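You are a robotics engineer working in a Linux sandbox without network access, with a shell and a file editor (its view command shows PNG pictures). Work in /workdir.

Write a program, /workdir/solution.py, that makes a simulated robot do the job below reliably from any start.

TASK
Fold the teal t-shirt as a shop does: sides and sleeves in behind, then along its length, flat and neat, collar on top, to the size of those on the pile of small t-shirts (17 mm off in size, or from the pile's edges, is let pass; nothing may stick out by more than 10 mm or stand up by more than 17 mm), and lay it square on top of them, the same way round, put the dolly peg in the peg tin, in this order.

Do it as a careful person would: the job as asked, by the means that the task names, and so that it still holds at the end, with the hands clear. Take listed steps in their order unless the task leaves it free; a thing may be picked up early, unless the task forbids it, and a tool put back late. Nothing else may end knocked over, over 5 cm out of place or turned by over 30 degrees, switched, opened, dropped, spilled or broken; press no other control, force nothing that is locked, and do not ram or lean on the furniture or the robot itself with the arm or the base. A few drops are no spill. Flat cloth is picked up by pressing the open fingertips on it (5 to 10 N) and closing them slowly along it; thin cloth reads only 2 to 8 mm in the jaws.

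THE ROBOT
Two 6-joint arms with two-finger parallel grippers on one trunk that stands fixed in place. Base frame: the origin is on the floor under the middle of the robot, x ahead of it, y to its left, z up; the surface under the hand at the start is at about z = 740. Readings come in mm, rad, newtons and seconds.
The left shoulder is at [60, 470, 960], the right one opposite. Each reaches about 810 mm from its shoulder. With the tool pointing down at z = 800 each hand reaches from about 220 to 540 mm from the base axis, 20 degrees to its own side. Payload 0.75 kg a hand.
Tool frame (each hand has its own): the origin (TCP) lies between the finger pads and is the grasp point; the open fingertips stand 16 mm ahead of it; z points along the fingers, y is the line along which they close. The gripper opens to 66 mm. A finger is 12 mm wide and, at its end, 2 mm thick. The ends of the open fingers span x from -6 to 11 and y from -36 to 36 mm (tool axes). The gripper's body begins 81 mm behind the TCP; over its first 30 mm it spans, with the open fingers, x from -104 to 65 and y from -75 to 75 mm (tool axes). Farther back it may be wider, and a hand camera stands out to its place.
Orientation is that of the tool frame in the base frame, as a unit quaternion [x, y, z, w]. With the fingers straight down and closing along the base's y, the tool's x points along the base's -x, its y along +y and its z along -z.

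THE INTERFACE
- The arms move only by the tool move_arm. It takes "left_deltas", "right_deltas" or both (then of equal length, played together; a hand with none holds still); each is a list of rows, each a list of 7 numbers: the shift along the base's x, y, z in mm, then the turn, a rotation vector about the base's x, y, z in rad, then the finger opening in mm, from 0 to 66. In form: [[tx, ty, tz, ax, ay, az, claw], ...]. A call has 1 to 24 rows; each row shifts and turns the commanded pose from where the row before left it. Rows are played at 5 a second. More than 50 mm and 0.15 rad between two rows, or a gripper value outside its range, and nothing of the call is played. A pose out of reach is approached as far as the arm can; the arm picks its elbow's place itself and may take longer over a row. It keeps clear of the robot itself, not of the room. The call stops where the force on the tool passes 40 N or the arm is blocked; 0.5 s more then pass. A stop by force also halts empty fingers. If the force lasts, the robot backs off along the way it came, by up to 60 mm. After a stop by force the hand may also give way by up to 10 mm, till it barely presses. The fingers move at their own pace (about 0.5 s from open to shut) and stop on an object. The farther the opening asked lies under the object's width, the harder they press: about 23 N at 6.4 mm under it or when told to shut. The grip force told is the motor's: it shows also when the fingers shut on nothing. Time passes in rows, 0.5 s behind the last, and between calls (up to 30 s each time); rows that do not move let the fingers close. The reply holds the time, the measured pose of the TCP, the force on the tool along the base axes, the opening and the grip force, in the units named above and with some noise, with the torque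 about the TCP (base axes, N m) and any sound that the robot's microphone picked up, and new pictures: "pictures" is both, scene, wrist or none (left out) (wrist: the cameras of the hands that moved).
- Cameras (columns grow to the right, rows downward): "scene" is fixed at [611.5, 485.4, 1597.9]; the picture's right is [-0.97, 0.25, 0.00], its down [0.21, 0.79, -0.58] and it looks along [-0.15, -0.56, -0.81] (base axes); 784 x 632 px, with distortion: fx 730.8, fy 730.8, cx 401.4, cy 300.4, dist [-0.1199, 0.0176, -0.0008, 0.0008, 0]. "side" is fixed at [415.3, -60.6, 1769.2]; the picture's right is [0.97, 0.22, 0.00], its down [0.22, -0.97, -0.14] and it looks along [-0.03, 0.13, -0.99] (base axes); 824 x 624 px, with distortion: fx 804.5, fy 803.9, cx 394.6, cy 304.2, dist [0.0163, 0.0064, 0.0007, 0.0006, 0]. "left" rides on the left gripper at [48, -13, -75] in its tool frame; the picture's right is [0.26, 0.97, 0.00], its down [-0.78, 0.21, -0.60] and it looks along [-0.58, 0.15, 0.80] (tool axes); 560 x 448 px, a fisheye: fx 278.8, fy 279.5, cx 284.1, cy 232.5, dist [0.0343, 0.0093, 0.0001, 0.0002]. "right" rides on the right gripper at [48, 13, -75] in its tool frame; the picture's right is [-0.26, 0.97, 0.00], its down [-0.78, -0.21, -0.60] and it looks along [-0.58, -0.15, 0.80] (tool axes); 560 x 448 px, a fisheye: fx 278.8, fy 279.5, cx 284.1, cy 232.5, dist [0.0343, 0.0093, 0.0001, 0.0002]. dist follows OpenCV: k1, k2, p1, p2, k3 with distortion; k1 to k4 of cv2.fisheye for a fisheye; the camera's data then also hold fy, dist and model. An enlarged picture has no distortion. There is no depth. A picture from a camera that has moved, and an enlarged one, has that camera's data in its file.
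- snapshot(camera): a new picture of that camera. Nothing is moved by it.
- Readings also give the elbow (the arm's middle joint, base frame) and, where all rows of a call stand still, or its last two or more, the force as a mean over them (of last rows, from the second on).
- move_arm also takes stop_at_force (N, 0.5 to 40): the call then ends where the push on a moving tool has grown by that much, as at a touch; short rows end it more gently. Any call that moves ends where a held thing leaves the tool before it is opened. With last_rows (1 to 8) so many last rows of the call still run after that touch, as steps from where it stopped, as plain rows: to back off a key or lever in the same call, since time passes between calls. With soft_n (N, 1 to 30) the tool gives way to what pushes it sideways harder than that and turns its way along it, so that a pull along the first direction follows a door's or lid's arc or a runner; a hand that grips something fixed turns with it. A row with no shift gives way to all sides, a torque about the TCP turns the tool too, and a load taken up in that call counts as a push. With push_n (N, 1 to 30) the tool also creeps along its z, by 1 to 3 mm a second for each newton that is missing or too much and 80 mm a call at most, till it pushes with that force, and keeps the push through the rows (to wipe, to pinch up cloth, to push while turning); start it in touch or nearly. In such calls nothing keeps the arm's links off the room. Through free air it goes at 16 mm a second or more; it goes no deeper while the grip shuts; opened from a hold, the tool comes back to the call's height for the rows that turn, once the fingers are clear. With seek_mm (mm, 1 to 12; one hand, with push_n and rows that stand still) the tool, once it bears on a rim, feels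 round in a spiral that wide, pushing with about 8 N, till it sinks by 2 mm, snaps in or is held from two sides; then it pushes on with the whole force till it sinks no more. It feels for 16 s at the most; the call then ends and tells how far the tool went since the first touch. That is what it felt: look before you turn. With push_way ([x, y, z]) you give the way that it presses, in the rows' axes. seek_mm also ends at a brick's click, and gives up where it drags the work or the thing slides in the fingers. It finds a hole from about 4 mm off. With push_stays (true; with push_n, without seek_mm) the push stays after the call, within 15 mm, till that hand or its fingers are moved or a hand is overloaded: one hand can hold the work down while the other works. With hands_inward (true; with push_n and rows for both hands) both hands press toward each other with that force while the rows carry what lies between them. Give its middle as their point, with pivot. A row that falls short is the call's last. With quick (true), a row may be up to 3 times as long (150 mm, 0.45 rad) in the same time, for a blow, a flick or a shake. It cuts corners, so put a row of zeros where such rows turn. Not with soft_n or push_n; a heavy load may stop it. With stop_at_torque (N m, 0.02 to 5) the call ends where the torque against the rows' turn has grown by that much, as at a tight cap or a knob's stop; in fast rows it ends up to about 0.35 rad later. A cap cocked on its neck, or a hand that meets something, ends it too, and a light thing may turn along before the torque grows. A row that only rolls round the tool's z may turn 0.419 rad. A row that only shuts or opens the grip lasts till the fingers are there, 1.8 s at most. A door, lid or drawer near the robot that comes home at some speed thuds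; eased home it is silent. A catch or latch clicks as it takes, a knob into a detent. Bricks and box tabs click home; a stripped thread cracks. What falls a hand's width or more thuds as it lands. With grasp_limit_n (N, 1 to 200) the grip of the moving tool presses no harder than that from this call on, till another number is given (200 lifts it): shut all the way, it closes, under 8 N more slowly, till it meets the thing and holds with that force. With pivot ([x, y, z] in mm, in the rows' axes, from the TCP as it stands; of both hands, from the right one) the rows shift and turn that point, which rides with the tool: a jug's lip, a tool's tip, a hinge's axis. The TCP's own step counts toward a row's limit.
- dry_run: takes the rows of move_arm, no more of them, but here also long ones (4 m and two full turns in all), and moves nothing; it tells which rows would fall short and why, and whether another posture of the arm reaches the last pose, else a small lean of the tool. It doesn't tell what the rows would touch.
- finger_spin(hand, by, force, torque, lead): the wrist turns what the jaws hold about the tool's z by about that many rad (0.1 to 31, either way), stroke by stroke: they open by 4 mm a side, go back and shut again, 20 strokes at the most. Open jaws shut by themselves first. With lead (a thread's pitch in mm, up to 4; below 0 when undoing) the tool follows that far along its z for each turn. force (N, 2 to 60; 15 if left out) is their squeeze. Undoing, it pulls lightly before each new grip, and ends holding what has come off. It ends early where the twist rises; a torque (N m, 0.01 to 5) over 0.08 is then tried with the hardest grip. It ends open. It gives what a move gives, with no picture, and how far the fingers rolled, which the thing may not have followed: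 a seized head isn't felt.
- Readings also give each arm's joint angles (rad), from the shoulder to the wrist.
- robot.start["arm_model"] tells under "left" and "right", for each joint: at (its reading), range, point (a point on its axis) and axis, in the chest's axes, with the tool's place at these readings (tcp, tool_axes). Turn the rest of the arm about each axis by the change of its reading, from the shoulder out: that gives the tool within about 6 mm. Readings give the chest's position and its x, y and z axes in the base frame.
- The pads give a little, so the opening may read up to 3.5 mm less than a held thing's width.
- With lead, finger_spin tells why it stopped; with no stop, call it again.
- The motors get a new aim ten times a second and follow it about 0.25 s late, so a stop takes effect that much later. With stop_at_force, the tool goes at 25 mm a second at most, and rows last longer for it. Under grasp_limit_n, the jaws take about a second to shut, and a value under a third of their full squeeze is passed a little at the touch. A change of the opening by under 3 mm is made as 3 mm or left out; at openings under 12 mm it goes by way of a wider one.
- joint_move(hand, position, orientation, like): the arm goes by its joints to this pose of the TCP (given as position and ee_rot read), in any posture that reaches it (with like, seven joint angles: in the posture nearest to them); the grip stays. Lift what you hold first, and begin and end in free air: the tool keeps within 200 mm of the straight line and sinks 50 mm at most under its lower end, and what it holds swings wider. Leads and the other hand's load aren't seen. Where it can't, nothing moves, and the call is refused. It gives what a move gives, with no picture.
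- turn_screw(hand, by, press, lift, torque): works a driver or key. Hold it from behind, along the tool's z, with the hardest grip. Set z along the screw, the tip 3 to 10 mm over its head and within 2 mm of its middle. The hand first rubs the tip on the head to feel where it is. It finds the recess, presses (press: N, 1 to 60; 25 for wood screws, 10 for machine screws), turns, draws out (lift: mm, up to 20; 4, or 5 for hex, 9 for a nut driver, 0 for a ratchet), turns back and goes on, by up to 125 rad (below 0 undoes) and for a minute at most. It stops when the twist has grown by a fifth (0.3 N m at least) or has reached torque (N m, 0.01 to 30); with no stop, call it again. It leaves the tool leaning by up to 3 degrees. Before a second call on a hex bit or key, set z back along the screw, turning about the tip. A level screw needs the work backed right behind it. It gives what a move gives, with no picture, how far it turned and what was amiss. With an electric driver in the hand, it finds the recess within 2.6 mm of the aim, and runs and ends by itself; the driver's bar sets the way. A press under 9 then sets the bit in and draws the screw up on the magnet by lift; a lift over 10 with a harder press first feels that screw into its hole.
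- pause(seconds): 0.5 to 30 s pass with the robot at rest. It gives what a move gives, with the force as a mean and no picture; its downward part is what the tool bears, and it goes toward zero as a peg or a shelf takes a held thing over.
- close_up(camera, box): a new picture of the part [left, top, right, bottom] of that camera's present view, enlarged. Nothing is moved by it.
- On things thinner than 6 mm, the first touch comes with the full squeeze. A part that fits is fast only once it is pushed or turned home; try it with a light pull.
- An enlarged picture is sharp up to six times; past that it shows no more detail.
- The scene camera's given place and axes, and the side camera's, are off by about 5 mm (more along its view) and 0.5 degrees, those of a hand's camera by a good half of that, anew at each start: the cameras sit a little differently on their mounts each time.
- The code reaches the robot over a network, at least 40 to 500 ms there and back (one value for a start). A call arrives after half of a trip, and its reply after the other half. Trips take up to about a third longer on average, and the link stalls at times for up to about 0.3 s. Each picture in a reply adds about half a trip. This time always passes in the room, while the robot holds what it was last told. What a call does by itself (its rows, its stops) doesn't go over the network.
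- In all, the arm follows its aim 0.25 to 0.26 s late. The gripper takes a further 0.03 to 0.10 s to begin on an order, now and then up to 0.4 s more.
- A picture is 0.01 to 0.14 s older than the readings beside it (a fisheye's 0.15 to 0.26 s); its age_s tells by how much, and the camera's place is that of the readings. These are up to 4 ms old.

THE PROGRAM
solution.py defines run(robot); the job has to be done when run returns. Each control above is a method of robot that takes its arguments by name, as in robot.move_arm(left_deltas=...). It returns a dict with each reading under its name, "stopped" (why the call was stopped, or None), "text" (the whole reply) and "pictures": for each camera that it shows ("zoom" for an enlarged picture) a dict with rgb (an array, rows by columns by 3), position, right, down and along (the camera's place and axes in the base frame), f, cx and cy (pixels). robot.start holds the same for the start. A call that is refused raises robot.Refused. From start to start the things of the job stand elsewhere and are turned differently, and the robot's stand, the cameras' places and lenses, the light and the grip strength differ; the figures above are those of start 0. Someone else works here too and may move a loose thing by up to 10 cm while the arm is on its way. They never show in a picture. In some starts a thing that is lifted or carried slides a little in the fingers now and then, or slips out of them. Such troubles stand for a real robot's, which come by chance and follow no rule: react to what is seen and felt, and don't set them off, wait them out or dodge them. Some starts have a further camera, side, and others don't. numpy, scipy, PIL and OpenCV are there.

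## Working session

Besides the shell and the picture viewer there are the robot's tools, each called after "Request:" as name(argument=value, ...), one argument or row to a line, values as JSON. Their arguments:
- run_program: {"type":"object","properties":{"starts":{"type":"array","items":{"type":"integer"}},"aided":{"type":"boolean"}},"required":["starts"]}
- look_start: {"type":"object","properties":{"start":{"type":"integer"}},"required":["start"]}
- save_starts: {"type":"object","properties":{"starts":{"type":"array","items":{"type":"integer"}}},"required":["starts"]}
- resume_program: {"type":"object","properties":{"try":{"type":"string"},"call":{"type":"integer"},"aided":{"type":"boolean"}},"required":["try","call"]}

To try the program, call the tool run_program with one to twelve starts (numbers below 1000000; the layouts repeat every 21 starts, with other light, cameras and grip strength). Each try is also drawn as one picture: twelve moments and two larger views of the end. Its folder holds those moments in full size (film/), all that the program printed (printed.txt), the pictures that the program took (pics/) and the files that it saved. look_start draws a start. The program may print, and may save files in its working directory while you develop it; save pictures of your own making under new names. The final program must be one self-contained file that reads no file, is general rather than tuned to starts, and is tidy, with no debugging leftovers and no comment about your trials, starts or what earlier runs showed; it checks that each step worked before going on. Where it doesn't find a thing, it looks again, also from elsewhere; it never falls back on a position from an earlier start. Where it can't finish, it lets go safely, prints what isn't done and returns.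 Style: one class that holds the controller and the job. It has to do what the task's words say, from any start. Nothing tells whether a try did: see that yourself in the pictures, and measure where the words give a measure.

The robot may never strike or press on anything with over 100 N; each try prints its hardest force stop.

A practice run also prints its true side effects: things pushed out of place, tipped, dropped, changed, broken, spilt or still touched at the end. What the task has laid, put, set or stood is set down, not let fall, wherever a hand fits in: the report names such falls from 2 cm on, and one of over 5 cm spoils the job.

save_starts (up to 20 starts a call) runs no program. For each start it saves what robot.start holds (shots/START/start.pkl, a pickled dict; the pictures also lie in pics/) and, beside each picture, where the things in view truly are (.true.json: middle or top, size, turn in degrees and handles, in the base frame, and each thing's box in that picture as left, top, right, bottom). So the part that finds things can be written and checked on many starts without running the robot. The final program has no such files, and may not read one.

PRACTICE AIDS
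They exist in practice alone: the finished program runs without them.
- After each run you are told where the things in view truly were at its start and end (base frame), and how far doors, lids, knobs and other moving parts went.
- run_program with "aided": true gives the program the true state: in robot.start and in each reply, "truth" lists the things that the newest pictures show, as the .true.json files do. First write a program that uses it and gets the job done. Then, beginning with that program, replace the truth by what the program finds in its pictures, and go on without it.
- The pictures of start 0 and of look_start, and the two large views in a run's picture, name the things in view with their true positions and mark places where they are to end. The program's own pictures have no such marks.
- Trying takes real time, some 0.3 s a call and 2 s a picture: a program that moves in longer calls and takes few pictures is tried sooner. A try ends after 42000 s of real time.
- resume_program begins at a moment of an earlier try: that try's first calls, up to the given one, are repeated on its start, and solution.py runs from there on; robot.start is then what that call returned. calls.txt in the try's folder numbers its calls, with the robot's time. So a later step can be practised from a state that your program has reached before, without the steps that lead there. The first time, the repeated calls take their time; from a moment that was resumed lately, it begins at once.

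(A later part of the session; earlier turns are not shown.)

```bash
cd /workdir; cat src/f_fold.py
```

```text
    # ---- Folding

    def fold_over(self, bites):
        """Fold the cloth over: lead each bite in an arch to where its shift ends, and stroke it flat at its landing height."""
        tracks = {}
        for hand, bite in bites.items():
            rise = 0.4 * norm(bite.shift)
            angles = np.linspace(0, np.pi - np.arcsin(min(24 / rise, 0.8)), 7)[1:, None]
            heights = rise * np.sin(angles) + bite.landing * np.minimum(angles / 1.5, 1)
            tracks[hand] = np.c_[bite.held + bite.shift * (1 - np.cos(angles)) / 2, heights]
        if not self.lead(tracks, step=30):
            return False
        self.release({hand: 30 * unit(bite.shift) for hand, bite in bites.items()}, 40)
        return True

    def fold_side(self, at, hand, edge, landing):
        """Fold the side and the sleeve at this hand over the back, so that the fold comes to lie on the line edge.

        The other hand takes the hem's corner; where it does not reach, this hand folds one after the other.
        """
        side, other, line = SIDE[hand], HANDS[hand == "left"], self.cloth.outline
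        index = norm(line - self.edge_bite(at, side * 1.9, (-50, 60)).point).argmin() - int(side * 10 / CELL)
        for within in ((280, 292), (310, 345)):
            sleeve = self.edge_bite(at, side * 1.7, within, crease=SLEEVE_CREASE, landing=LOW + landing)
            if side * unplace(sleeve.point, at)[1] > HALF_WIDTH + 29:
                break
        corner = self.bite(line[index % len(line)], at[2] + side * 1.7, crease=CORNER_CREASE, landing=LOW + 4)
        together = {hand: sleeve, other: corner}
        for bites in [together] if self.pinch_poses(together) else [{hand: sleeve}, {hand: corner}]:
            if not self.pinch(bites):
                return False
            for bite in bites.values():
                x, y = unplace(bite.mapped, at)
                bite.shift = 2 * (edge(x) + side * bite.crease - y) * way(at[2] + np.pi / 2)
            if not self.fold_over(bites):
                return False
        return True

    def right_edge(self, at):
        """The line for the second side's fold: along the first, with the collar midway between them."""
        left = side_edge(self.cloth, at, 1, 30, 380)
        at_collar = (left(380) - HALF_FOLDED + neck(self.cloth, at)) / 2 - HALF_FOLDED
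        return np.poly1d(np.polyfit((30, 380), (left(30) - 2 * HALF_FOLDED + HEM_TAPER, at_collar), 1))

    def fold_hem(self, strip):
        """Fold the hem up toward the collar, so that the length is that of the shirts on the pile."""
        how = dict(depth=17, opening=44, thickness=18, landing=LOW + 16)
        bites = {hand: self.edge_bite(strip.at, SIDE[hand] * 2.36, (-50, 60), **how) for hand in HANDS}
        if not self.pinch(bites):
            return False
        held = {hand: unplace(bite.mapped, strip.at) for hand, bite in bites.items()}
        crease, aside = strip.high[0] - FOLDED_LENGTH - CROSS_CREASE, (held["left"] + held["right"])[1] / 2 - HEM_ASIDE
        for hand, bite in bites.items():
            bite.shift = place(vec(2 * (crease - held[hand][0]), 3 * SIDE[hand] - aside), vec(0, 0, strip.at[2]))
        return self.fold_over(bites)

    def slide(self, at, goal):
        """Pull the folded shirt over the table to a place, by the corners of its fold."""
        bites = {hand: self.edge_bite(at, SIDE[hand] * 2.36, depth=15, opening=42, thickness=22) for hand in HANDS}
        if not self.pinch(bites):
            return False
        ends = {hand: place(unplace(self.tip(hand)[:2], at), goal) for hand in HANDS}
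        if not self.lead({hand: [vec(*self.tip(hand)[:2], 12), vec(*ends[hand], 12)] for hand in HANDS}, goal[2] - at[2], 30):
            return False
        self.release({hand: vec(0, 0) for hand in HANDS})
        return True

    def checked(self, done, shape, at):
        """After a step, how the shirt lies against the shape that it should have now."""
        if not done:
            self.put_down()
        return lie(self.look_at_shirt(14 if shape is FOLDED else 9), shape, at)

    def fold(self, at):
        """Fold the spread shirt and bring it near. Returns how it lies then, or None if a fold went wrong."""
        for hand, shape, landing in (("left", HALF_DONE, 6), ("right", STRIP, 14)):
            edge = np.poly1d([HALF_FOLDED + 6]) if hand == "left" else self.right_edge(at)
            for _ in range(3):
                fit = self.checked(self.fold_side(at, hand, edge, landing), shape, at)
                if max(fit.low[1] * SIDE[hand], fit.high[1] * SIDE[hand]) < 190:
                    break
            if fit.overlap < 0.75 or (shape is STRIP and fit.high[1] - fit.low[1] > 224):
                return None
            at = fit.at
        for _ in range(3):
            strip = squared(self.cloth, at, 200, 380)
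            fit = self.checked(self.fold_hem(strip), FOLDED, vec(*place(vec(strip.high[0] - 110, 0), strip.at), strip.at[2]))
            if fit.high[0] - fit.low[0] < 370:
                break
        slant = self.way_onto(vec(*self.things["pile"][:2], wrap(self.things["pile"][2], np.pi))).slant
        near = vec(PICK_DISTANCE, self.bench[1] - 20, max(slant - 0.45, 0))
        for _ in range(4):
            if fit.overlap < 0.65:
                return None
            if norm(fit.at[:2] - near[:2]) < 35:
                return squared(self.cloth, fit.at, -85, 65)
            done = self.slide(fit.at, near)
            fit = self.checked(done, FOLDED, near if done else fit.at)
        return None

    # ---- Stacking

    def over_pile(self):
        """A view of the pile from straight above, or from as near to that as the arm reaches."""
        pile = self.things["pile"]
        heading = outward("right", pile)
        for back, height in product(range(0, 300, 20), (430, 390, 350, 310)):
            tilt = np.arctan(back / height) + 0.24
            aside = -0.07 / tilt
            pose = make_pose((*(pile[:2] - back * way(heading)), PILE_TOP + height), heading + aside, tilt, CAMERA_DOWN + aside)
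            pose[:3] -= tool_frame(pose)[1] @ RIGHT_CAMERA
            if reachable("right", pose, 0.5):
                return self.look_from({"right": pose})[0]
        raise Unfinished("the pile is out of reach")

    def look_at_pile(self):
        """The pile's place, its x toward the collars: the end with the darker neckline."""
        at = self.locate("pile", "right")
        view, z = self.over_pile(), PILE_TOP - 9
        depth = depth_in(ndimage.binary_fill_holes(largest(from_above(view, view.masks.pile, z) > 0.5)))
        shade = from_above(view, view.masks.val, z)
        fits = [settle(depth, border(FOLDED), vec(*at[:2], wrap(at[2] + half))) for half in (0, np.pi)]
        self.things["pile"] = max(fits, key=lambda at: np.mean(
            sample(shade, place(NECKLINE - vec(18, 0), at)) - sample(shade, place(NECKLINE, at))))
        return self.things["pile"]

    def scoop(self, edge, slant):
        """Slide the right hand's lower finger under the folded shirt, from its corner along the edge, and grip all layers."""
        arm = self.arms["right"]

        def at(x, y, z, opening=62):
            return opened(edge_pose(edge, (x, y, arm.floor + z), 0.82 + 0.13 * opening / 62, -slant), opening)

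        if not self.travel({"right": at(-92, -15, 25)}, 62):
            return False
        self.move({"right": [at(-92, -15, -4)]}, step=12)
        arm.floor = np.clip(arm.floor + self.tip("right")[2] - at(0, 0, 0)[2], TABLE - 2, TABLE + 10)
        if self.move({"right": [at(-92, -15, 3), at(-92, 6, 1.5), at(0, SCOOP - 8, 2)]}, step=14):
            self.move({"right": [(at(0, SCOOP - 8 * gap / 62, 2.5, gap), gap) for gap in (46, 32, 18, 0, 0)]}, step=15)
        return self.holds(["right"])

    @staticmethod
    def way_onto(goal):
        """The poses that lay the hanging shirt on a place, with the fingers as little aslant as their reach allows."""
        best = None
        for slant in (0, 0.2, 0.35, 0.5, 0.7):
            at = vec(*place(slant ** 2 * SLANT_AIM, goal), goal[2])
            approach, *wanted = [edge_pose(at, (x, y, PILE_TOP + z), *angles, slant)
                                 for x, y, z, *angles in APPROACH + SWEEP + LAY_BACK]
            poses = [leaning(pose, 30) for pose in wanted]
            miss = (abs(np.subtract(poses, wanted)) @ make_pose((0.05, 0.05, 0), tilt=1)).max()
            cost = 1.5 * slant + max(miss, 2 * miss ** 2)
            if best is None or cost < best.cost:
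                best = Bag(cost=cost, slant=slant, approach=[leaning(approach, 200)],
                           sweep=poses[:len(SWEEP)], back=poses[len(SWEEP):])
            if best.cost < 1.5 * (slant + 0.15):
                break
        return best

    def stack(self, folded, pile):
        """Take the folded shirt by its right side, let it hang, and lay it on the pile, turned front up."""
        path = self.way_onto(vec(*place(vec((folded.high[0] - folded.low[0]) / 2 + 5 - SCOOP_FROM_COLLAR, 0), pile), pile[2]))
        along, slant = folded.high[0] - SCOOP_FROM_COLLAR + SLANT_GRIP * path.slant ** 2, min(path.slant, 0.62)
        edge = vec(*place(vec(along, -folded.width / 2), folded.at), folded.at[2])
        if not self.scoop(edge, slant):
            return False
        lift = [edge_pose(edge, (0, y, self.arms["right"].floor + z), tilt, -slant * tilt / 0.82, slant * (1 - tilt / 0.82))
                for y, z, tilt in LIFT]
        lift = [in_reach(pose, 3000, 0.6) for pose in lift]
        for poses, step in ((lift, 35), (path.approach, 48), (path.sweep, 35), (path.back, 25)):
            if not (self.move({"right": poses}, step) and self.holds(["right"])):
                return False
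        end = opened(path.back[-1], 28)
        out = [in_reach(end + make_pose(place(shift, vec(0, 0, pile[2]))), 30, 0.3)
               for shift in ((-8, SCOOP + 16, 12), (-8, SCOOP + 22, 90))]
        self.move({"right": [(end, 36), *out]}, step=22)
        return True

    def look_on_pile(self):
        """How the shirt lies on the pile, in the pile's frame; None if it is not face up on it, or the pile has been moved."""
        pile, view = self.things["pile"], self.over_pile()
        cloth = cloth_map([view], PILE_TOP + 14)
        fit = cloth and lie(cloth, FOLDED, pile)
        beside = draw(place(FOLDED * 2, pile)) & ~draw(place(FOLDED * 1.2, pile))
        moved = (from_above(view, view.masks.pile, PILE_TOP - 9)[beside] > 0.5).sum() * CELL ** 2 > 1500
        if moved or not fit or fit.overlap < 0.6 or len(cloth.duck) < 10 * DUCK_CELLS:
            return None
        local = unplace(cloth.outline, pile)
        over = np.r_[-local.min(0), local.max(0)] - np.tile(PILE_SIZE, 2) / 2
        shaped = fit.overlap > 0.87 and abs(fit.high - fit.low - PILE_SIZE).max() < 15 and abs(neck(cloth, pile)) < 24
        return Bag(corners=corner_offsets(cloth, fit.at, pile), neat=shaped and -16 < over.min() and over.max() < 10)

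    def touch(self, track, heading):
        """Lead the right hand's fingertips along a track (x, y, height, opening) over the pile's top, as far as they reach."""
        tips = place(np.array(track)[:, :3] + vec(0, 0, PILE_TOP), self.things["pile"])
        for tip in tips:
            tip[:2] -= way(outward("right", tip)) * max(norm((tip - SHOULDER["right"])[:2]) - TOUCH_REACH, 0)
        option = next(pose_options("right", tips[norm(tips - SHOULDER["right"]).argmax()], heading, 0.1), None)
        if option:
            stops = [(in_reach(make_pose(tip, *option.pose[3:5]), 30, 0.3), point[3]) for tip, point in zip(tips, track)]
            if self.travel({"right": stops[0][0]}, stops[0][1]):
                self.move({"right": stops[1:]}, step=16)

    def stretch(self, lying):
        """Draw out the wrinkle that hanging leaves across the shirt: press the fingers on either side of it and open them."""
        track = [(*(lying.corners.mean(0) + point), z, opening) for point in STRETCHES
                 for z, opening in ((58, 40), (6, 40), (6, 53), (6, 66), (6, 66), (52, 66))]
        self.touch(track, self.things["pile"][2] - np.pi / 2)

    def square_up(self):
        """Stroke the shirt's corners to those of the pile. Returns how it lies then."""
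        lying = self.look_on_pile()
        for _ in range(6):
            stroke = lying and smoothing_stroke(lying.corners)
            if not stroke:
                break
            start, end = stroke
            track = [(*start, 53, 24), (*start, 3, 24), (*end, 3, 24), (*end, 60, 24)]
            self.touch(track, outward("right", self.things["pile"]))
            lying = self.look_on_pile()
        return lying

    def made_neat(self):
        """Stretch, square and pat the shirt on the pile. Returns whether its size, edges and collar then match the pile's."""
        lying = self.look_on_pile()
        for _ in range(2):
            if lying:
                self.stretch(lying)
            if not (lying and self.square_up()):
                return False
            self.touch([(*point, z, 36) for point in PATS for z in (47, 1, 47)], self.things["pile"][2] - np.pi / 2)
            lying = self.look_on_pile()
            if lying and lying.neat:
                return True
        return False

    # ---- The job

    def choose_bench(self):
        """The hem's place: best in reach of both hands, the shirt clear of the pile and, but for its corners, on the table."""
        places = np.array(list(product(np.arange(280.0, 600, 4), np.arange(-200, 201, 4), [0])))
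        room = np.minimum(self.room - 10, -depth_in(draw(place(FOLDED, self.things["pile"]))) - 35)
        rim = [(x, y) for x, y in border(SHIRT) if x + HALF_WIDTH - abs(y) > 18]
        lack = np.maximum(-sample(room, place_all(rim, places)).min(1), 0)
        reach = np.max([norm(places[:, :2] + vec(300, 0) - SHOULDER[hand][:2]) for hand in HANDS], axis=0)
        self.bench = places[(reach + 10 * lack).argmin()]

    def fold_and_stack(self):
        """Fold the shirt and lay it on the pile; begin anew where it slips or comes out untidy."""
        self.choose_bench()
        for name in ("tin", "peg"):
            self.clear_away(name, self.work_area())
        laid = 0
        for _ in range(7):
            folded = self.fold(self.spread())
            if folded is None:
                continue
            if not self.stack(folded, self.look_at_pile()):
                self.put_down()
                continue
            if self.made_neat():
                return
            laid += 1
            if laid == LAY_ATTEMPTS:
                raise Unfinished("the t-shirt is on the pile, but not as neatly as asked")
        raise Unfinished("the t-shirt is not folded and on the pile")

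    def stand_clear(self):
        """Lay down what the hands still hold, and take them out of the way."""
        self.put_down()
        self.travel({hand: self.own(hand, REST) for hand in HANDS}, 66)

    def attempt(self, step):
        """Do a step, or say why it is not done. Returns whether it is done."""
        try:
            step()
        except (Unfinished, self.robot.Refused) as trouble:
            print(f"Not done ({step.__name__.replace('_', ' ')}): {trouble}")
            with suppress(self.robot.Refused):
                for hand in HANDS:
                    self.take_stock(hand, [self.arms[hand].pose])
                self.stand_clear()
            return False
        return True

    def run(self):
        if self.attempt(self.survey):
            for step in (self.fold_and_stack, self.put_tin_back, self.put_peg_in_tin, self.stand_clear):
                self.attempt(step)


def run(robot):
    ShirtFolder(robot).run()
```

```bash
cd /workdir; cat src/c_control.py
```

```text
# Poses of the right hand (the left one mirrors them): out of the way, and three that overlook the table.
REST = (300, -470, 1080, 0, 0, 0)
ACROSS = (460, -215, 1160, 0.8, 0.43, 2.0)
OVER = (378, -185, 1140, 0.5, 0.1, -1.45)
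WIDE = (400, -556, 1210, 0.5, 0.25, 1.7)
# Close looks at the solid things: distance, and heading off the arm's own.
CLOSE_LOOKS = {"tin": ((230, 0.0),), "peg": ((200, 0.9), (110, 0.0)), "pile": ((340, 0.8), (340, 0.0))}
# Where they can be gripped (place in their own frame, the hand's heading and roll, a penalty), and what the jaws then read.
# An awkward grasp is used only where there is no other, as right at the trunk.
AWKWARD = 5.0
GRASPS = {"peg": [(0, 0, 2, 0, 0, 0), (-20, 0, 2, 0, 0, AWKWARD), (20, 0, 2, 0, 0, AWKWARD)]
          + [(0, 0, 0, np.pi / 2, roll, AWKWARD + 0.5) for roll in (-np.pi / 2, np.pi / 2)],
          "tin": [(x, y, 28, 0, 0, abs(x) / 150) for x in (-35, 0, 35) for y in (-49, 49)]
          + [(x, y, 28, np.pi / 2, 0, 0.4 + abs(y) / 100) for x in (-74, 74) for y in (-22, 0, 22)]}
GRIPPED = {"peg": (8, 19), "tin": (0.6, 7)}
# Where the peg fits into the tin: how far beside its middle, and how much turned.
BERTHS = [(0, 0), (0, -0.3), (0, 0.3), (0, -0.6), (0, 0.6), (-18, 0), (18, 0)]
# The height from which the shirt hangs free, and the one at which it is let go.
HANG, LOW = 440.0, 8.0
# A fold: how far outside the wanted edge its crease is aimed, at the sleeve, at the hem's corner, and across the shirt.
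SLEEVE_CREASE, CORNER_CREASE, CROSS_CREASE = 12.0, 4.0, 14.0
# The hem's end is folded so much narrower, and so far to the left: taking the shirt up draws that layer to the right.
HEM_TAPER, HEM_ASIDE = 9.0, 9.0
# How far ahead the folded shirt is taken up; the jaws reach so far over its edge, so far from its collar end.
PICK_DISTANCE, SCOOP, SCOOP_FROM_COLLAR = 490.0, 36.0, 104.0
# The fingertips' way up from that edge (y, height, tilt), and their way over the pile (x, y, height, tilt, twist):
# they sweep the hanging shirt across it, which tucks the free sleeve under, and then lay it back over that sleeve.
LIFT = [(40, 22, 0.45), (54, 50, 0.1), (81, 85, 0), (116, 135, 0), (96, 270, 0)]
APPROACH = [(0, 170, 214, -0.2, 0)]
SWEEP = [(-9, -60, 204, -0.2, 0.11), (-15, -128, 172, -0.2, 0.11)]
LAY_BACK = [(-5, -109, 130, -0.4, 0.11), (6, -45, 99, -0.9, 0.04), (3, 20, 58, -1.2, -0.04), (0, 62, 15, -1.25, -0.06),
            (0, 52, 13, -1.25, -0.06)]
# A far pile is reached with the fingers aslant. Per square of that slant, the grip and the aim over the pile shift so much.
SLANT_GRIP, SLANT_AIM = 16.0, vec(-18, 12)
# Where the shirt on the pile is stretched by opening the fingers on it, and where it is patted flat.
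STRETCHES = [(0, -62), (0, -25), (0, 45), (0, -66)]
PATS = [(x, side * y) for x, side, ys in ((66, 1, 5), (30, -1, 4), (-2, 1, 5), (-38, -1, 4), (-72, 1, 5))
        for y in 35 * (np.arange(ys) - (ys - 1) / 2)]
# How far from its shoulder the right hand can touch the pile's top.
TOUCH_REACH = 745.0
# How often the shirt is laid on the pile at most.
LAY_ATTEMPTS = 3
# Under this area the shirt is a heap; over so many cells of its print, it lies face up.
HEAP_AREA, DUCK_CELLS = 55000, 30
# What must be clear for the folding, about the middle of the hem.
WORK_AREA = mirrored([(-70, 0), (-70, 250), (320, 270), (440, 150), (460, 0)])


class Unfinished(Exception):
    """A step of the job could not be done."""


class ShirtFolder:
    """The controller and the job."""

    def __init__(self, robot):
        self.robot, self.reply = robot, robot.start
        # What the calibration finds. A hand: six joint offsets, then the turn and shift of its camera.
        self.errors = {"left": np.zeros(12), "right": np.zeros(12), "scene": np.zeros(6), "side": np.zeros(6)}
        self.white, self.things, self.homes, self.arms = {}, {}, {}, {}
        self.room, self.cloth, self.bench = None, None, vec(300, 0, 0)
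        self.last_held, self.misses = np.zeros((2, 2)), 0
        for hand in HANDS:
            self.arms[hand] = Bag(grip=66, floor=TABLE + 4)
            self.take_stock(hand, [self.own(hand, REST)])

    # ---- Readings

    def measured(self, hand):
        return vec(*self.reply[hand + "_position"]), Rotation.from_quat(self.reply[hand + "_ee_rot"]).as_matrix()

    def joints(self, hand):
        return arm_joints(hand, *self.measured(hand))

    def gap(self, hand):
        return self.reply[hand + "_finger_gap"]

    def tip(self, hand):
        """Where the fingertips truly are."""
        tcp, axes = arm_chain(hand, self.joints(hand) + self.errors[hand][:6])[:2]
        return tcp + FINGERTIP * axes[:, 2]

    def actual(self, hand, like):
        """The pose that the hand is in, with the roll and the slant of the pose like."""
        axes = self.measured(hand)[1] @ turn(1, like[6]) @ turn(2, -like[5])
        tip = self.tip(hand)
        heading = like[3] + wrap(bearing(axes[:, 1]) - np.pi / 2 - like[3])
        return make_pose(tip, heading, np.arctan2(axes[:2, 2] @ way(heading), -axes[2, 2]), *like[5:])

    # ---- Motion

    @staticmethod
    def between(hand, start, goal, share):
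        """A pose on the way; leaning otherwise, or drawn in, where it would be out of reach."""
        pose = start + (goal - start) * share
        for extra in sorted(np.arange(-6, 15) * np.copysign(0.04, np.cos(pose[3] - outward(hand, pose))), key=abs):
            leaning = pose + make_pose((0, 0, 0), tilt=extra)
            if share == 1 or reachable(hand, leaning, 0.3):
                return leaning
        tcp, axes = tool_frame(pose)
        stretch = tcp - WRIST * axes[:, 2] - SHOULDER[hand]
        return pose - make_pose(unit(stretch) * max(norm(stretch) - 597, 0))

    def aim(self, hand, pose):
        """The command that brings the hand to a pose, allowing for sag and friction."""
        arm = self.arms[hand]
        q = arm_joints(hand, *tool_frame(pose)) - self.errors[hand][:6]
        arm.going = np.clip(arm.going + (q - arm.q) / 0.004, -1, 1)
        arm.q = q
        lead = q + joint_lag(hand, q, arm.going)
        lead[2] = max(lead[2], 0.16)
        return arm_chain(hand, lead)[:2]

    def move(self, plan, step=45.0):
        """Play a plan: for each hand that moves, equally many stops, each a pose or (pose, opening).

        A pose of None stays where the hand is. Returns whether the whole plan was played.
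        """
        stops = {hand: [s if isinstance(s, tuple) else (s, None) for s in plan[hand]] for hand in plan}
        rows = {hand: [] for hand in plan}
        for leg in zip(*stops.values()):
            start = {hand: self.arms[hand].pose for hand in plan}
            goal = {hand: start[hand] if pose is None else pose for hand, (pose, _) in zip(plan, leg)}
            grips = {hand: (self.arms[hand].grip, self.arms[hand].grip if grip is None else grip)
                     for hand, (_, grip) in zip(plan, leg)}
            count = max(max(norm((goal[h] - start[h])[:3]) / step, norm((goal[h] - start[h])[3:]) / 0.13) for h in plan)
            for share in np.linspace(0, 1, max(2, int(np.ceil(count)) + 1))[1:]:
                poses = {hand: self.between(hand, start[hand], goal[hand], share) for hand in plan}
                shifts = {}
                for hand, pose in poses.items():
                    arm = self.arms[hand]
                    tcp, axes = self.aim(hand, pose)
                    shifts[hand] = np.r_[tcp - arm.command[0], Rotation.from_matrix(axes @ arm.command[1].T).as_rotvec()]
                    arm.command, arm.pose, arm.grip = (tcp, axes), pose, grips[hand][1]
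                parts = max(1, *(int(np.ceil(max(norm(s[:3]) / 49.5, norm(s[3:]) / 0.149))) for s in shifts.values()))
                for hand, shift in shifts.items():
                    arm = Bag(**vars(self.arms[hand]))
                    rows[hand] += [Bag(deltas=[*map(float, shift / parts), float(arm.grip)], arm=arm, whole=parts == 1)] * parts
        total = len(rows[next(iter(plan))])
        size = int(np.ceil(total / np.ceil(total / 24)))
        return all(self.play({hand: rows[hand][first:first + size] for hand in plan}) for first in range(0, total, size))

    def play(self, rows):
        """Send one call's rows. Returns whether all were played; if not, keeps track of where they ended."""
        self.reply = self.robot.move_arm(**{hand + "_deltas": [row.deltas for row in rows[hand]] for hand in rows})
        cut = re.search(r"out of reach.*?row (\d+)", self.reply["text"])
        if not (self.reply["stopped"] or "out of reach" in self.reply["text"]):
            return True
        for hand in rows:
            last = rows[hand][:int(cut[1])][-1] if cut and not self.reply["stopped"] else None
            short = re.search(hand + r" hand out of reach(?:.*short by ([\d.]+) mm and ([\d.]+) rad)?", self.reply["text"])
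            if last and last.whole and (not short or (short[1] and float(short[1]) <= 8 and float(short[2]) < 0.04)):
                self.arms[hand] = Bag(**{**vars(last.arm), "doubt": 5.0})
            else:
                self.take_stock(hand, [row.arm.pose for row in rows[hand]])
        return False

    def take_stock(self, hand, poses):
        """Guess the command from the readings, as after a move along these poses that was cut short."""
        arm = self.arms[hand]
        arm.pose = self.actual(hand, min(poses, key=lambda p: norm(p[:3] - self.tip(hand))))
        arm.q, arm.going, arm.doubt = self.joints(hand), np.zeros(6), 5.0
        arm.command = arm_chain(hand, arm.q + joint_lag(hand, arm.q, arm.going))[:2]

    def learn(self, hand):
        """In free air, how far the hand is off tells where its command truly is."""
        arm = self.arms[hand]
        share = arm.doubt / (arm.doubt + 1)
        (tcp, axes), (meant, meant_axes) = self.measured(hand), arm_chain(hand, arm.q)[:2]
        twist = Rotation.from_matrix(axes @ meant_axes.T) ** share
        arm.command = arm.command[0] + share * (tcp - meant), twist.as_matrix() @ arm.command[1]
        arm.doubt = share + 0.02

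    # ---- Cameras

    def view(self, name, picture=None):
        """A picture with its camera's data and its colour masks."""
        if picture is None:
            picture = self.robot.snapshot(camera=name)["pictures"][name]
        u, _, v = np.linalg.svd(np.column_stack([picture["right"], picture["down"], picture["along"]]))
        view = Bag(name=name, rgb=picture["rgb"], given=(vec(*picture["position"]), u @ v),
                   focal=vec(picture["f"], picture.get("fy", picture["f"])), centre=vec(picture["cx"], picture["cy"]),
                   fisheye=picture.get("model") == "fisheye", dist=vec(*picture.get("dist", [0] * 5)))
        free = np.zeros(view.rgb.shape[:2], np.uint8)
        free[2:-2, 2:-2] = 1
        if name in HANDS:
            tcp, axes = self.measured(name)
            view.q = self.joints(name)
            view.position, view.axes = view.given
            view.given = (view.position - tcp) @ axes, axes.T @ view.axes
            free &= cv2.circle(np.zeros_like(free), np.int32(view.centre).tolist(), 310, 1, -1)
            for side in (1, -1):
                finger = (FINGER + vec(0, self.gap(name) / 2, 0)) * vec(1, side, 1)
                edges = np.linspace(finger[:, None], finger[None], 6).reshape(-1, 3)
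                cv2.fillConvexPoly(free, cv2.convexHull(np.int32(project(view, tcp + edges @ axes.T))), 0)
            free = cv2.erode(free, np.ones((7, 7)))
        self.orient(view, self.errors)
        for hand in set(HANDS) - {name}:
            middles, radii = arm_balls(hand, *self.measured(hand))
            for pixel, size in zip(project(view, middles), 1.35 * radii / norm(middles - view.position)):
                cv2.circle(free, np.int32(pixel).tolist(), int(size * view.focal[0]), 0, -1)
        view.free = free > 0
        if name not in self.white:
            self.white[name] = self.table_colour(view)
        view.masks = colour_masks(view.rgb, self.white[name])
        return view

    @staticmethod
    def table_colour(view):
        rgb = view.rgb[view.free].astype(float)
        high, low = rgb.max(1), rgb.min(1)
        pale = (high > 0.7 * np.percentile(high, 95)) & (high - low < 0.3 * high)
        return np.median(rgb[pale], axis=0)

    @staticmethod
    def orient(view, errors):
        """Set a view's true place and axes from the calibration."""
        error, (position, axes) = errors[view.name], view.given
        position, axes = position + error[-3:], axes @ cv2.Rodrigues(error[-6:-3].copy())[0]
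        if view.name in HANDS:
            tcp, tool = arm_chain(view.name, view.q + error[:6])[:2]
            position, axes = tcp + tool @ position, tool @ axes
        view.position, view.axes = position, axes

    def calibrate(self, views):
        """Find the errors of arms and cameras, and the solid things' places, from how all views agree."""
        found = {name: agreeing([s for view in views for s in sightings(view, name)], 70) for name in THINGS}
        rough = {name: max(group, key=lambda s: (s.whole, s.seen[1].mean())).at for name, group in found.items() if group}
        found = {name: [s for s in found[name] if s.whole] for name in rough}
        spread = np.r_[np.tile(np.r_[0.02, 0.025, 0.025, 0.045, 0.04, 0.045, [0.005] * 3, [2.0] * 3], 2),
                       np.tile(np.r_[[0.007] * 3, [4.0] * 3], 2)]

        def unpack(x):
            errors = dict(zip(self.errors, np.split(x[:36] * spread, (12, 24, 30))))
            return errors, dict(zip(found, x[36:].reshape(-1, 3) * vec(10, 10, 0.1)))

        def misfit(x):
            errors, places = unpack(x)
            for view in views:
                self.orient(view, errors)
            misses = [sighting_error(s, name, places[name]) for name in found for s in found[name]]
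            return np.concatenate([x[:36], 0.05 * (x - start)[36:], *misses])

        start = np.concatenate([np.zeros(36), *(at / vec(10, 10, 0.1) for at in rough.values())])
        fit = least_squares(misfit, start, loss="soft_l1", max_nfev=40, diff_step=1e-4)
        fit = least_squares(misfit, fit.x, loss="cauchy", f_scale=1.5, max_nfev=20, diff_step=1e-4)
        misfit(fit.x)
        self.errors, self.things = unpack(fit.x)
```

```bash
cd /workdir; cat src/e_cloth.py; cat src/b_wshirt.py
```

```text
    # ---- Handling cloth

    def look_at_shirt(self, height=4.0):
        """Map the shirt's outline at a height over the table, from more places where it is hidden or far out."""
        views = []
        for pose in (ACROSS, OVER, WIDE):
            views += self.look_from({hand: self.own(hand, pose) for hand in HANDS})
            if pose is ACROSS:
                views += [self.view(name) for name in self.robot.start["pictures"] if name not in HANDS]
            cloth = cloth_map(views, TABLE + height)
            if cloth and (pose is WIDE or (cloth.hidden < 0.015 and abs(cloth.outline[:, 1]).max() < 360)):
                flat = height > 4 or cloth.area > HEAP_AREA
                self.cloth = cloth_map(views, TABLE + height, carve=3) if flat else cloth
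                return self.cloth
        raise Unfinished("the teal t-shirt is not in sight")

    def bite(self, point, out, **how):
        """Where and how to pinch: a point of the outline and the bearing out of the cloth there."""
        return Bag(**{**dict(point=point, out=way(out), closing=out, depth=14, opening=36, thickness=10, base=0), **how})

    def edge_bite(self, at, toward, within=(-np.inf, np.inf), **how):
        """A bite at the outline's farthest point toward an angle of a frame, on the table and within a stretch of its x."""
        local = unplace(self.cloth.outline, at)
        beyond = abs(local[:, 0] - np.clip(local[:, 0], *within)) + np.maximum(2 - sample(self.room, self.cloth.outline), 0)
        reach = local @ way(toward) - 50 * beyond
        near = norm(local - local[reach.argmax()]) < 25
        return self.bite(self.cloth.outline[near & (reach > reach.max() - 2)].mean(0), at[2] + toward, **how)

    def pinch_poses(self, bites):
        """The poses for bites, or None if one is out of reach or too near the pile."""
        likes, tips = {}, {}
        for hand, bite in bites.items():
            if not bite.base and (abs(unplace(bite.point, self.things["pile"])) < PILE_SIZE / 2 + 15).all():
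                return None
            home = outward(hand, bite.point)
            likes[hand] = home + wrap(bite.closing + np.pi / 2 - home, np.pi), 0.1
            tips[hand] = vec(*(bite.point - bite.depth * bite.out), self.arms[hand].floor + bite.base)
        poses = poses_at(tips, likes)
        for pose in (poses or {}).values():
            pose[:2] += 3 * way(pose[3])
        return poses

    def edge_shift(self, view, bite):
        """How far the cloth's edge about a bite lies from the map's in a close view."""
        patch, z = bite.point + GRID[:56, :56] - GRID[28, 28], TABLE + 0.6 * bite.thickness
        seen = from_above(view, view.free & (view.masks.teal | ~view.masks.dark), z, patch) > 0.99
        seen &= norm(patch - bite.point) < 50
        cloth = from_above(view, view.masks.teal, z, patch)[seen]
        shifts = [vec(*shift) for shift in product(np.arange(-16, 17, 2), repeat=2)]
        return min(shifts, key=lambda s: abs(sample(self.cloth.mask, patch[seen] - s) - cloth).sum() + 0.25 * s @ s)

    def pinch(self, bites):
        """Press the open fingertips on the cloth and close them. Returns whether every hand holds cloth.

        Each bite then tells where the cloth lay that is now at the jaws (held), and that in the map (mapped).
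        """
        poses = self.pinch_poses(bites)
        if poses is None or not self.travel({h: pose + raised(34 + bites[h].thickness) for h, pose in poses.items()}, 36):
            return False
        shifts = {hand: self.edge_shift(self.view(hand), bite) if bite.depth else vec(0, 0) for hand, bite in bites.items()}
        for hand, pose in poses.items():
            pose[:2] += shifts[hand]
        self.move({h: [(pose + raised(12 + bites[h].thickness), bites[h].opening), pose - raised(4)]
                   for h, pose in poses.items()}, step=15)
        for _ in range(4):
            deeper = {}
            for hand in poses:
                reach = norm(self.tip(hand)[:2] - SHOULDER[hand][:2])
                push = self.reply[hand + "_wrist_force"][2] - 2000 / reach
                if push < 4.0 and self.arms[hand].pose[2] > TABLE + bites[hand].base - 22:
                    deeper[hand] = [self.arms[hand].pose - raised((8.5 - push) * reach ** 2 / 400e3)]
            if not deeper or not self.move(deeper):
                break
        for hand, bite in bites.items():
            bite.held = self.tip(hand)[:2] - 0.28 * bite.opening * bite.out
            bite.mapped = bite.held - shifts[hand]
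        shut = {hand: [(None, 0)] for hand in poses}
        if not self.move(shut):
            self.move(shut)
        for hand, bite in bites.items():
            arm = self.arms[hand]
            arm.pinched = arm.pose[3:5].copy()
            if bite.thickness <= 10:
                arm.floor = np.clip(self.tip(hand)[2], TABLE - 2, min(TABLE + 8, arm.floor + 3))
        return self.holds(poses)

    def holds(self, hands):
        return all(self.arms[hand].grip == 0 and self.gap(hand) > 0.8 for hand in hands)

    def lead(self, tracks, spin=0.0, step=45.0):
        """Lead held cloth along tracks (x, y, height over the table), turning the hands by spin on the way.

        Points out of reach are drawn in. Returns whether the cloth is still held at the end.
        """
        hands = list(tracks)
        last = np.array([self.arms[hand].pose for hand in hands])
        points = [last[:, :3]]
        for stop in zip(*tracks.values()):
            goal = np.array([point + vec(0, 0, self.arms[hand].floor) for hand, point in zip(hands, stop)])
            points += list(np.linspace(points[-1], goal, int(norm(goal - points[-1]).max() / (2 * step)) + 2)[1:])
        stops = []
        for tips in points[1:]:
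            for hand in hands:
                self.arms[hand].pinched[0] += spin / (len(points) - 1)
            likes = {hand: (self.arms[hand].pinched + pose[3:5]) / 2 for hand, pose in zip(hands, last)}
            for _ in range(40):
                poses = poses_at(dict(zip(hands, tips)), likes)
                if poses:
                    break
                tips = tips + [vec(*way(outward(hand, tip)), 0) * (-4 if tip[0] > 285 else 4) for hand, tip in zip(hands, tips)]
            else:
                return False
            last = np.array([poses[hand] for hand in hands])
            stops.append(last)
        for _ in range(3):
            arrived = self.move(dict(zip(hands, zip(*stops))), step)
            if arrived or not self.holds(hands):
                return arrived and self.holds(hands)
            passed = np.argmin([norm(stop[0, :3] - self.tip(hands[0])) for stop in stops])
            stops = stops[min(passed + 1, len(stops) - 1):]
        return False

    def release(self, strokes, opening=26):
        """Open, and stroke each hand's pinch flat on the way out."""
        plan = {}
        for hand, stroke in strokes.items():
            pose = self.arms[hand].pose
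            out = next((option.pose for share in np.linspace(1, 0.2, 5)
                        for option in pose_options(hand, pose[:3] + share * vec(*stroke, 0), *pose[3:5])), pose)
            plan[hand] = [(None, opening), out, out + raised(50)]
        self.move(plan, step=22)

    def pull_taut(self):
        """Draw the hands apart till the cloth holds them back. Returns half the span at which it is just taut."""
        left, right = (self.arms[hand].pose[:3] - vec(0, 0, self.arms[hand].floor) for hand in HANDS)
        half = norm(left - right) / 2
        slack = min(2 * half - norm(self.tip("left") - self.tip("right")), 4)
        while half < 225:
            half += 12
            if not self.lead({hand: [(left + right) / 2 + SIDE[hand] * half * unit(left - right)] for hand in HANDS}):
                break
            apart = norm(self.tip("left") - self.tip("right"))
            if 2 * half - apart > slack + 10:
                return (apart + slack) / 2
        return half

    def put_down(self):
        """After a slip or a miss, lay down on the bench what the hands still hold, and let go."""
        holding = [hand for hand in HANDS if self.holds([hand])]
        height = max([self.tip(hand)[2] - TABLE for hand in holding], default=0)
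        if height > 150 or any(norm(self.tip(hand)[:2] - self.things["pile"][:2]) < 170 for hand in holding):
            for hand in set(HANDS) - set(holding):
                self.move({hand: [self.arms[hand].pose + raised(30), self.own(hand, REST)]})
            half = norm(self.tip("left") - self.tip("right")) / 2 - 10 if len(holding) == 2 else 0
            self.lead({hand: [place(vec(x, SIDE[hand] * half, z), self.bench) for x, z in ((300, HANG), (40, 60), (40, 14))]
                       for hand in holding})
        elif height > 35:
            self.lead({hand: [vec(*self.tip(hand)[:2], 25)] for hand in holding})
        shut = [hand for hand in HANDS if self.arms[hand].grip == 0]
        if shut:
            self.release({hand: vec(0, 0) for hand in shut})

    # ---- Spreading the shirt

    def lay(self, bites, away):
        """Take the shirt by two points, let it hang, pull it taut, and lay it out on the bench, toward the robot or away."""
        if not self.pinch(bites):
            return False
        end, travel = (self.bench + vec(410, 0, np.pi), 390) if away else (self.bench, 440)
        left, right = bites["left"].held, bites["right"].held
        spin, half = wrap(np.pi / 2 - bearing(left - right)), max(norm(left - right) / 2 - 6, 85)
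        middles = np.linspace(vec(*(left + right) / 2, 50), place(vec(0.65 * travel, 0, HANG), end), 6)
        spans = half * way(np.linspace(np.pi / 2 - spin, np.pi / 2, 6))
        if not self.lead({hand: middles + SIDE[hand] * np.c_[spans, np.zeros(6)] for hand in HANDS}, spin):
            return False

        def abreast(*stops):
            return {hand: [place(vec(x, 0, z), end) + vec(0, SIDE[hand] * half, 0) for x, z in stops] for hand in HANDS}

        half = self.pull_taut() + 2
        far = next((x for x in np.arange(travel, 0, -8) if poses_at(
            {hand: track[0] + vec(0, 0, TABLE + 4) for hand, track in abreast((x, HANG - 25)).items()},
            {hand: (0, 1.3) for hand in HANDS})), 0)
        if not (self.holds(HANDS) and self.lead(abreast((far - 25, HANG), (far, HANG - 35), (far - 15, 375), (45, 45)))):
            return False
        half -= 4
        if not self.lead(abreast((18, LOW)), step=20):
            return False
        self.last_held = np.array([self.tip(hand)[:2] for hand in HANDS])
        self.release({hand: -25 * way(end[2]) for hand in HANDS})
        return True

    def drag(self, hand, bite, goal):
        """Pull the shirt over the table by one point."""
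        if not (self.pinch({hand: bite}) and self.lead({hand: [vec(*bite.held, 22), vec(*goal, 22), vec(*goal, 10)]})):
            return False
        self.release({hand: vec(0, 0)})
        return True

    def corner_bites(self, pair):
        """Bites at two corners for the left and the right hand: across the tips of a heap, and deeper after a miss."""
        bites = {hand: self.bite(corner.point, bearing(corner.out)) for hand, corner in zip(HANDS, pair)}
        for bite in bites.values():
            if self.cloth.area < HEAP_AREA:
                bite.depth, bite.opening, bite.closing, bite.thickness = 19, 50, bite.closing + np.pi / 2, 20
            bite.depth += 8 * (self.misses % 4)
        return bites

    def holds_to_try(self, fit):
        """Corners for the left and the right hand, and whether to lay the shirt away from the robot by them; best first.

        A heap is taken by its tips. An open shirt is taken by its hem, or by a side where it has to be turned first.
        """
        heap, face_up = self.cloth.area < HEAP_AREA, len(self.cloth.duck) > DUCK_CELLS

        def rank(edge):
            if heap:
                return -edge.length - 60 * sum(end.sharp for end in edge.ends)
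            return edge.doubt + 30 * sum(norm(self.last_held - end.point).min() < 70 for end in edge.ends)

        found = [(edge.ends, edge.doubt < 2.3 and not heap) for edge in sorted(edges(self.cloth), key=rank) if edge.length > 170]
        known = fit.overlap > 0.775
        if known:
            ring = [self.edge_bite(fit.at, *corner) for corner in RING]
            found = [((ring[i], ring[j]), i + j == 5) for i, j in ((2, 3), (1, 2), (3, 4), (0, 2), (3, 5))] + found
            found[1:5] = sorted(found[1:5], key=lambda side: not self.pinch_poses(self.corner_bites(left_first(side[0]))))
        for ends, hem in found:
            askew = abs(wrap(bearing(ends[0].point - ends[1].point) - np.pi / 2))
            if not hem:
                yield left_first(ends), heap or (askew < np.pi / 2) == face_up
            elif abs(askew - np.pi * face_up) < 1.85:
                yield ends[::-1] if face_up else ends, False
            elif not known:
                yield left_first(ends), False

    def spread_once(self, fit):
        """One step toward the shirt lying open: lay it out by two corners, or pull one nearer that its hand does not reach."""
        cloth = self.cloth
        for pair, away in self.holds_to_try(fit):
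            bites = self.corner_bites(pair)
            if self.pinch_poses(bites):
                return self.lay(bites, away)
            reaching = {hand: [h for h in HANDS if self.pinch_poses({h: bite})] for hand, bite in bites.items()}
            for hand, bite in bites.items():
                toward = SHOULDER[hand][:2] - bite.point
                goal = np.maximum(bite.point + unit(toward) * max(norm(toward) - 665, 50), (self.bench[0] + 50, -np.inf))
                hidden = fit.overlap > 0.775 and sample(cloth.depth, goal[None])[0] > 30
                if all(reaching.values()) and hand not in reaching[hand] and not hidden:
                    return self.drag(reaching[hand][0], bite, goal)
        hand, point = min(product(HANDS, cloth.outline), key=lambda choice: norm(choice[1] - SHOULDER[choice[0]][:2]))
        bite = self.bite(point, bearing(point - cloth.centre), depth=22, opening=54)
        return self.drag(hand, bite, point + place(vec(150, 0), self.bench) - cloth.centre)

    def fetch(self):
        """Lift the shirt from on or beside the pile, and lay it down on the bench."""
        on_pile = depth_in(draw(place(FOLDED, self.things["pile"])))
        top = cloth_map(self.cloth.views, PILE_TOP + 10) or self.cloth
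        room, base = np.minimum(top.depth, on_pile), PILE_TOP - TABLE
        if room.max() < 30:
            room, base = np.minimum(self.cloth.depth, -on_pile - 30), 0
        spots = GRID[room > min(room.max() - 3, 34)]
        point = spots[norm(spots - SHOULDER["right"][:2]).argmin()]
        bite = self.bite(point, outward("right", point) + np.pi / 2, depth=0, opening=54, thickness=25, base=base)
        if self.pinch({"right": bite}):
            self.lead({"right": [vec(*point, HANG), vec(*place(vec(200, 0), self.bench), HANG)]})
        self.put_down()

    def spread(self):
        """Get the shirt to lie flat on the bench, face down, its hem toward the robot. Returns its frame."""
        lays = 0
        for _ in range(20):
            cloth = self.look_at_shirt()
            if cloth.mask[draw(place(FOLDED * 1.25, self.things["pile"]))].any() and cloth.area < HEAP_AREA * 1.5:
                self.fetch()
                continue
            fit = best_lie(cloth)
            if norm(fit.at[:2] - self.bench[:2]) < 60 and abs(fit.at[2]) < 0.2 and len(cloth.duck) <= DUCK_CELLS:
                flat = fit.overlap > max(0.905 - 0.03 * lays, 0.8) and fit.high[0] - fit.low[0] > 392
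                if flat and sleeve_area(cloth, fit.at) > 4000 - 1500 * lays:
                    return fit.at
                lays += fit.overlap > 0.8
            self.misses = 0 if self.spread_once(fit) else self.misses + 1
            self.put_down()
        raise Unfinished("the t-shirt could not be spread out")

# The shirt in its own frame: the origin in the middle of the hem, x toward the collar.
HALF_WIDTH, LENGTH, HALF_FOLDED, FOLDED_LENGTH = 156.0, 428.0, 91.0, 231.0
SIDE_OUT = [(0, 0), (0, HALF_WIDTH), (245, HALF_WIDTH), (226, 182), (298, 234), (385, 135), (LENGTH, 48), (LENGTH - 9, 0)]
SIDE_IN = [(0, 0), (0, HALF_FOLDED), (406, HALF_FOLDED), (LENGTH, 48), (LENGTH - 9, 0)]
SHIRT, STRIP = mirrored(SIDE_OUT), mirrored(SIDE_IN)
HALF_DONE = np.vstack([SIDE_IN, SHIRT[len(SIDE_OUT):]])
# Its corners from the left shoulder round to the right one: the way each points, and between which x it lies.
RING = [(0.7, (360, 410)), (1.5, (250, 340)), (2.36, (-50, 60)), (-2.36, (-50, 60)), (-1.5, (250, 340)), (-0.7, (360, 410))]
QUARTERS = np.array([(1, 1), (1, -1), (-1, -1), (-1, 1)], float)
# The folded shirt follows a stroke only after so much of it, and drifts by so much besides.
STROKE_SLACK, STROKE_DRIFT = 11.0, vec(2, -5)


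def corners(cloth, radius=28):
    """The outline's convex corners, each with the way it points and how sharp it is (0 straight, 0.5 square)."""
    disc = np.array([r * way(a) for r in np.linspace(0.3, 1, 4) * radius for a in np.arange(24) * np.pi / 12])
    covered = sample(cloth.mask, cloth.outline[:, None] + disc)
    sharp = 1 - 2 * covered.mean(1)
    peaks = np.flatnonzero((sharp == ndimage.maximum_filter1d(sharp, 21, mode="wrap")) & (sharp > 0.12))
    return [Bag(index=i, point=cloth.outline[i], out=-unit(covered[i] @ disc), sharp=sharp[i]) for i in peaks]


def left_first(ends):
    return sorted(ends, key=lambda end: -end.point[1])


def edges(cloth):
    """The stretches of the outline from corner to corner, counterclockwise, each with the doubt that it is the hem."""
    found = []
    for first, second in permutations(corners(cloth), 2):
        span = second.point - first.point
        line = np.roll(cloth.outline, -first.index, axis=0) - first.point
        end = (second.index - first.index) % len(line)
        bulge = abs(line[:end] @ left_of(unit(span))).max()
        steps = np.array([20, 45, 70])
        sides = np.vstack([line[-steps], line[(end + steps) % len(line)] - span])
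        slants = wrap(bearing(sides) - bearing(span) - np.pi / 2)
        doubt = ((norm(span) - 303) / 28) ** 2 + (bulge / 24) ** 2 + np.log1p((slants / 0.45) ** 2).sum() / 1.5
        found.append(Bag(ends=(first, second), length=norm(span), doubt=doubt))
    return found


def lie(cloth, shape, at):
    """How the cloth lies against a shape: the shape's place, their overlap, and the cloth's bounds in that frame."""
    at = settle(cloth.depth, border(shape), at)
    mask, local = draw(place(shape, at)), unplace(cloth.outline, at)
    return Bag(at=at, overlap=(mask & cloth.mask).sum() / (mask | cloth.mask).sum(), low=local.min(0), high=local.max(0))


def best_lie(cloth):
    """How the cloth lies against the shape of the open shirt, at the turn that fits best."""
    starts = (vec(*(cloth.centre - 222 * way(angle)), angle) for angle in np.arange(-6, 6) * np.pi / 6)
    return max((lie(cloth, SHIRT, at) for at in starts), key=lambda fit: fit.overlap)


def sleeve_area(cloth, at):
    """How much cloth lies beside the body, on the side where it is less."""
    x, y = unplace(GRID[cloth.mask], at).T
    return min(((x > 190) & (y * side > HALF_WIDTH - 6)).sum() for side in (1, -1)) * CELL ** 2


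def side_edge(cloth, at, side, start, end):
    """The straight line y(x), in a frame, along one side of the cloth between two values of x."""
    x, y = unplace(cloth.outline, at).T
    along = (x > start) & (x < end) & (y * side > 0)
    return np.poly1d(np.polyfit(x[along], y[along], 1))


def neck(cloth, at):
    """The y, in a frame, of the middle between the two high points beside the collar."""
    x, y = unplace(cloth.outline, at).T
    return max(np.arange(-30, 31), key=lambda middle: sum(x[abs(y - middle - side) < 4].max(initial=0) for side in (50, -50)))


def squared(cloth, at, start, end):
    """A folded shirt in the frame midway between a stretch of its sides: its bounds, and its width there."""
    left, right = (side_edge(cloth, at, side, start, end) for side in (1, -1))
    middle = (left + right) / 2
    at = vec(*place(vec(0, middle(0)), at), at[2] + np.arctan(middle[1]))
    local = unplace(cloth.outline, at)
    return Bag(at=at, low=local.min(0), high=local.max(0), width=(left - right)((start + end) / 2))


def corner_offsets(cloth, at, goal):
    """How far the folded shirt's corners lie from their places at a goal; what sticks out of it counts half."""
    points, local = QUARTERS * vec(90, 80), unplace(cloth.outline, goal)
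    offsets = unplace(place(points, at), goal) - points
    return offsets + ((local.min(0) + local.max(0)) / 2 - offsets.mean(0)) / 2


def smoothing_stroke(offsets):
    """Start and end of a stroke that draws out the corner which falls most short of its place; None if none does."""
    short = np.maximum(-offsets * QUARTERS, 0)
    worst = norm(short).argmax()
    if norm(short[worst]) < 5:
        return None
    pull = 0.6 * short[worst] * QUARTERS[worst] - 0.4 * offsets[worst]
    stroke = unit(pull) * min(0.9 * norm(pull) + STROKE_SLACK, 45) - STROKE_DRIFT
    end = QUARTERS[worst] * vec(62, 50) + stroke * min(0.5, 20 / norm(stroke))
    return end - stroke, end
```

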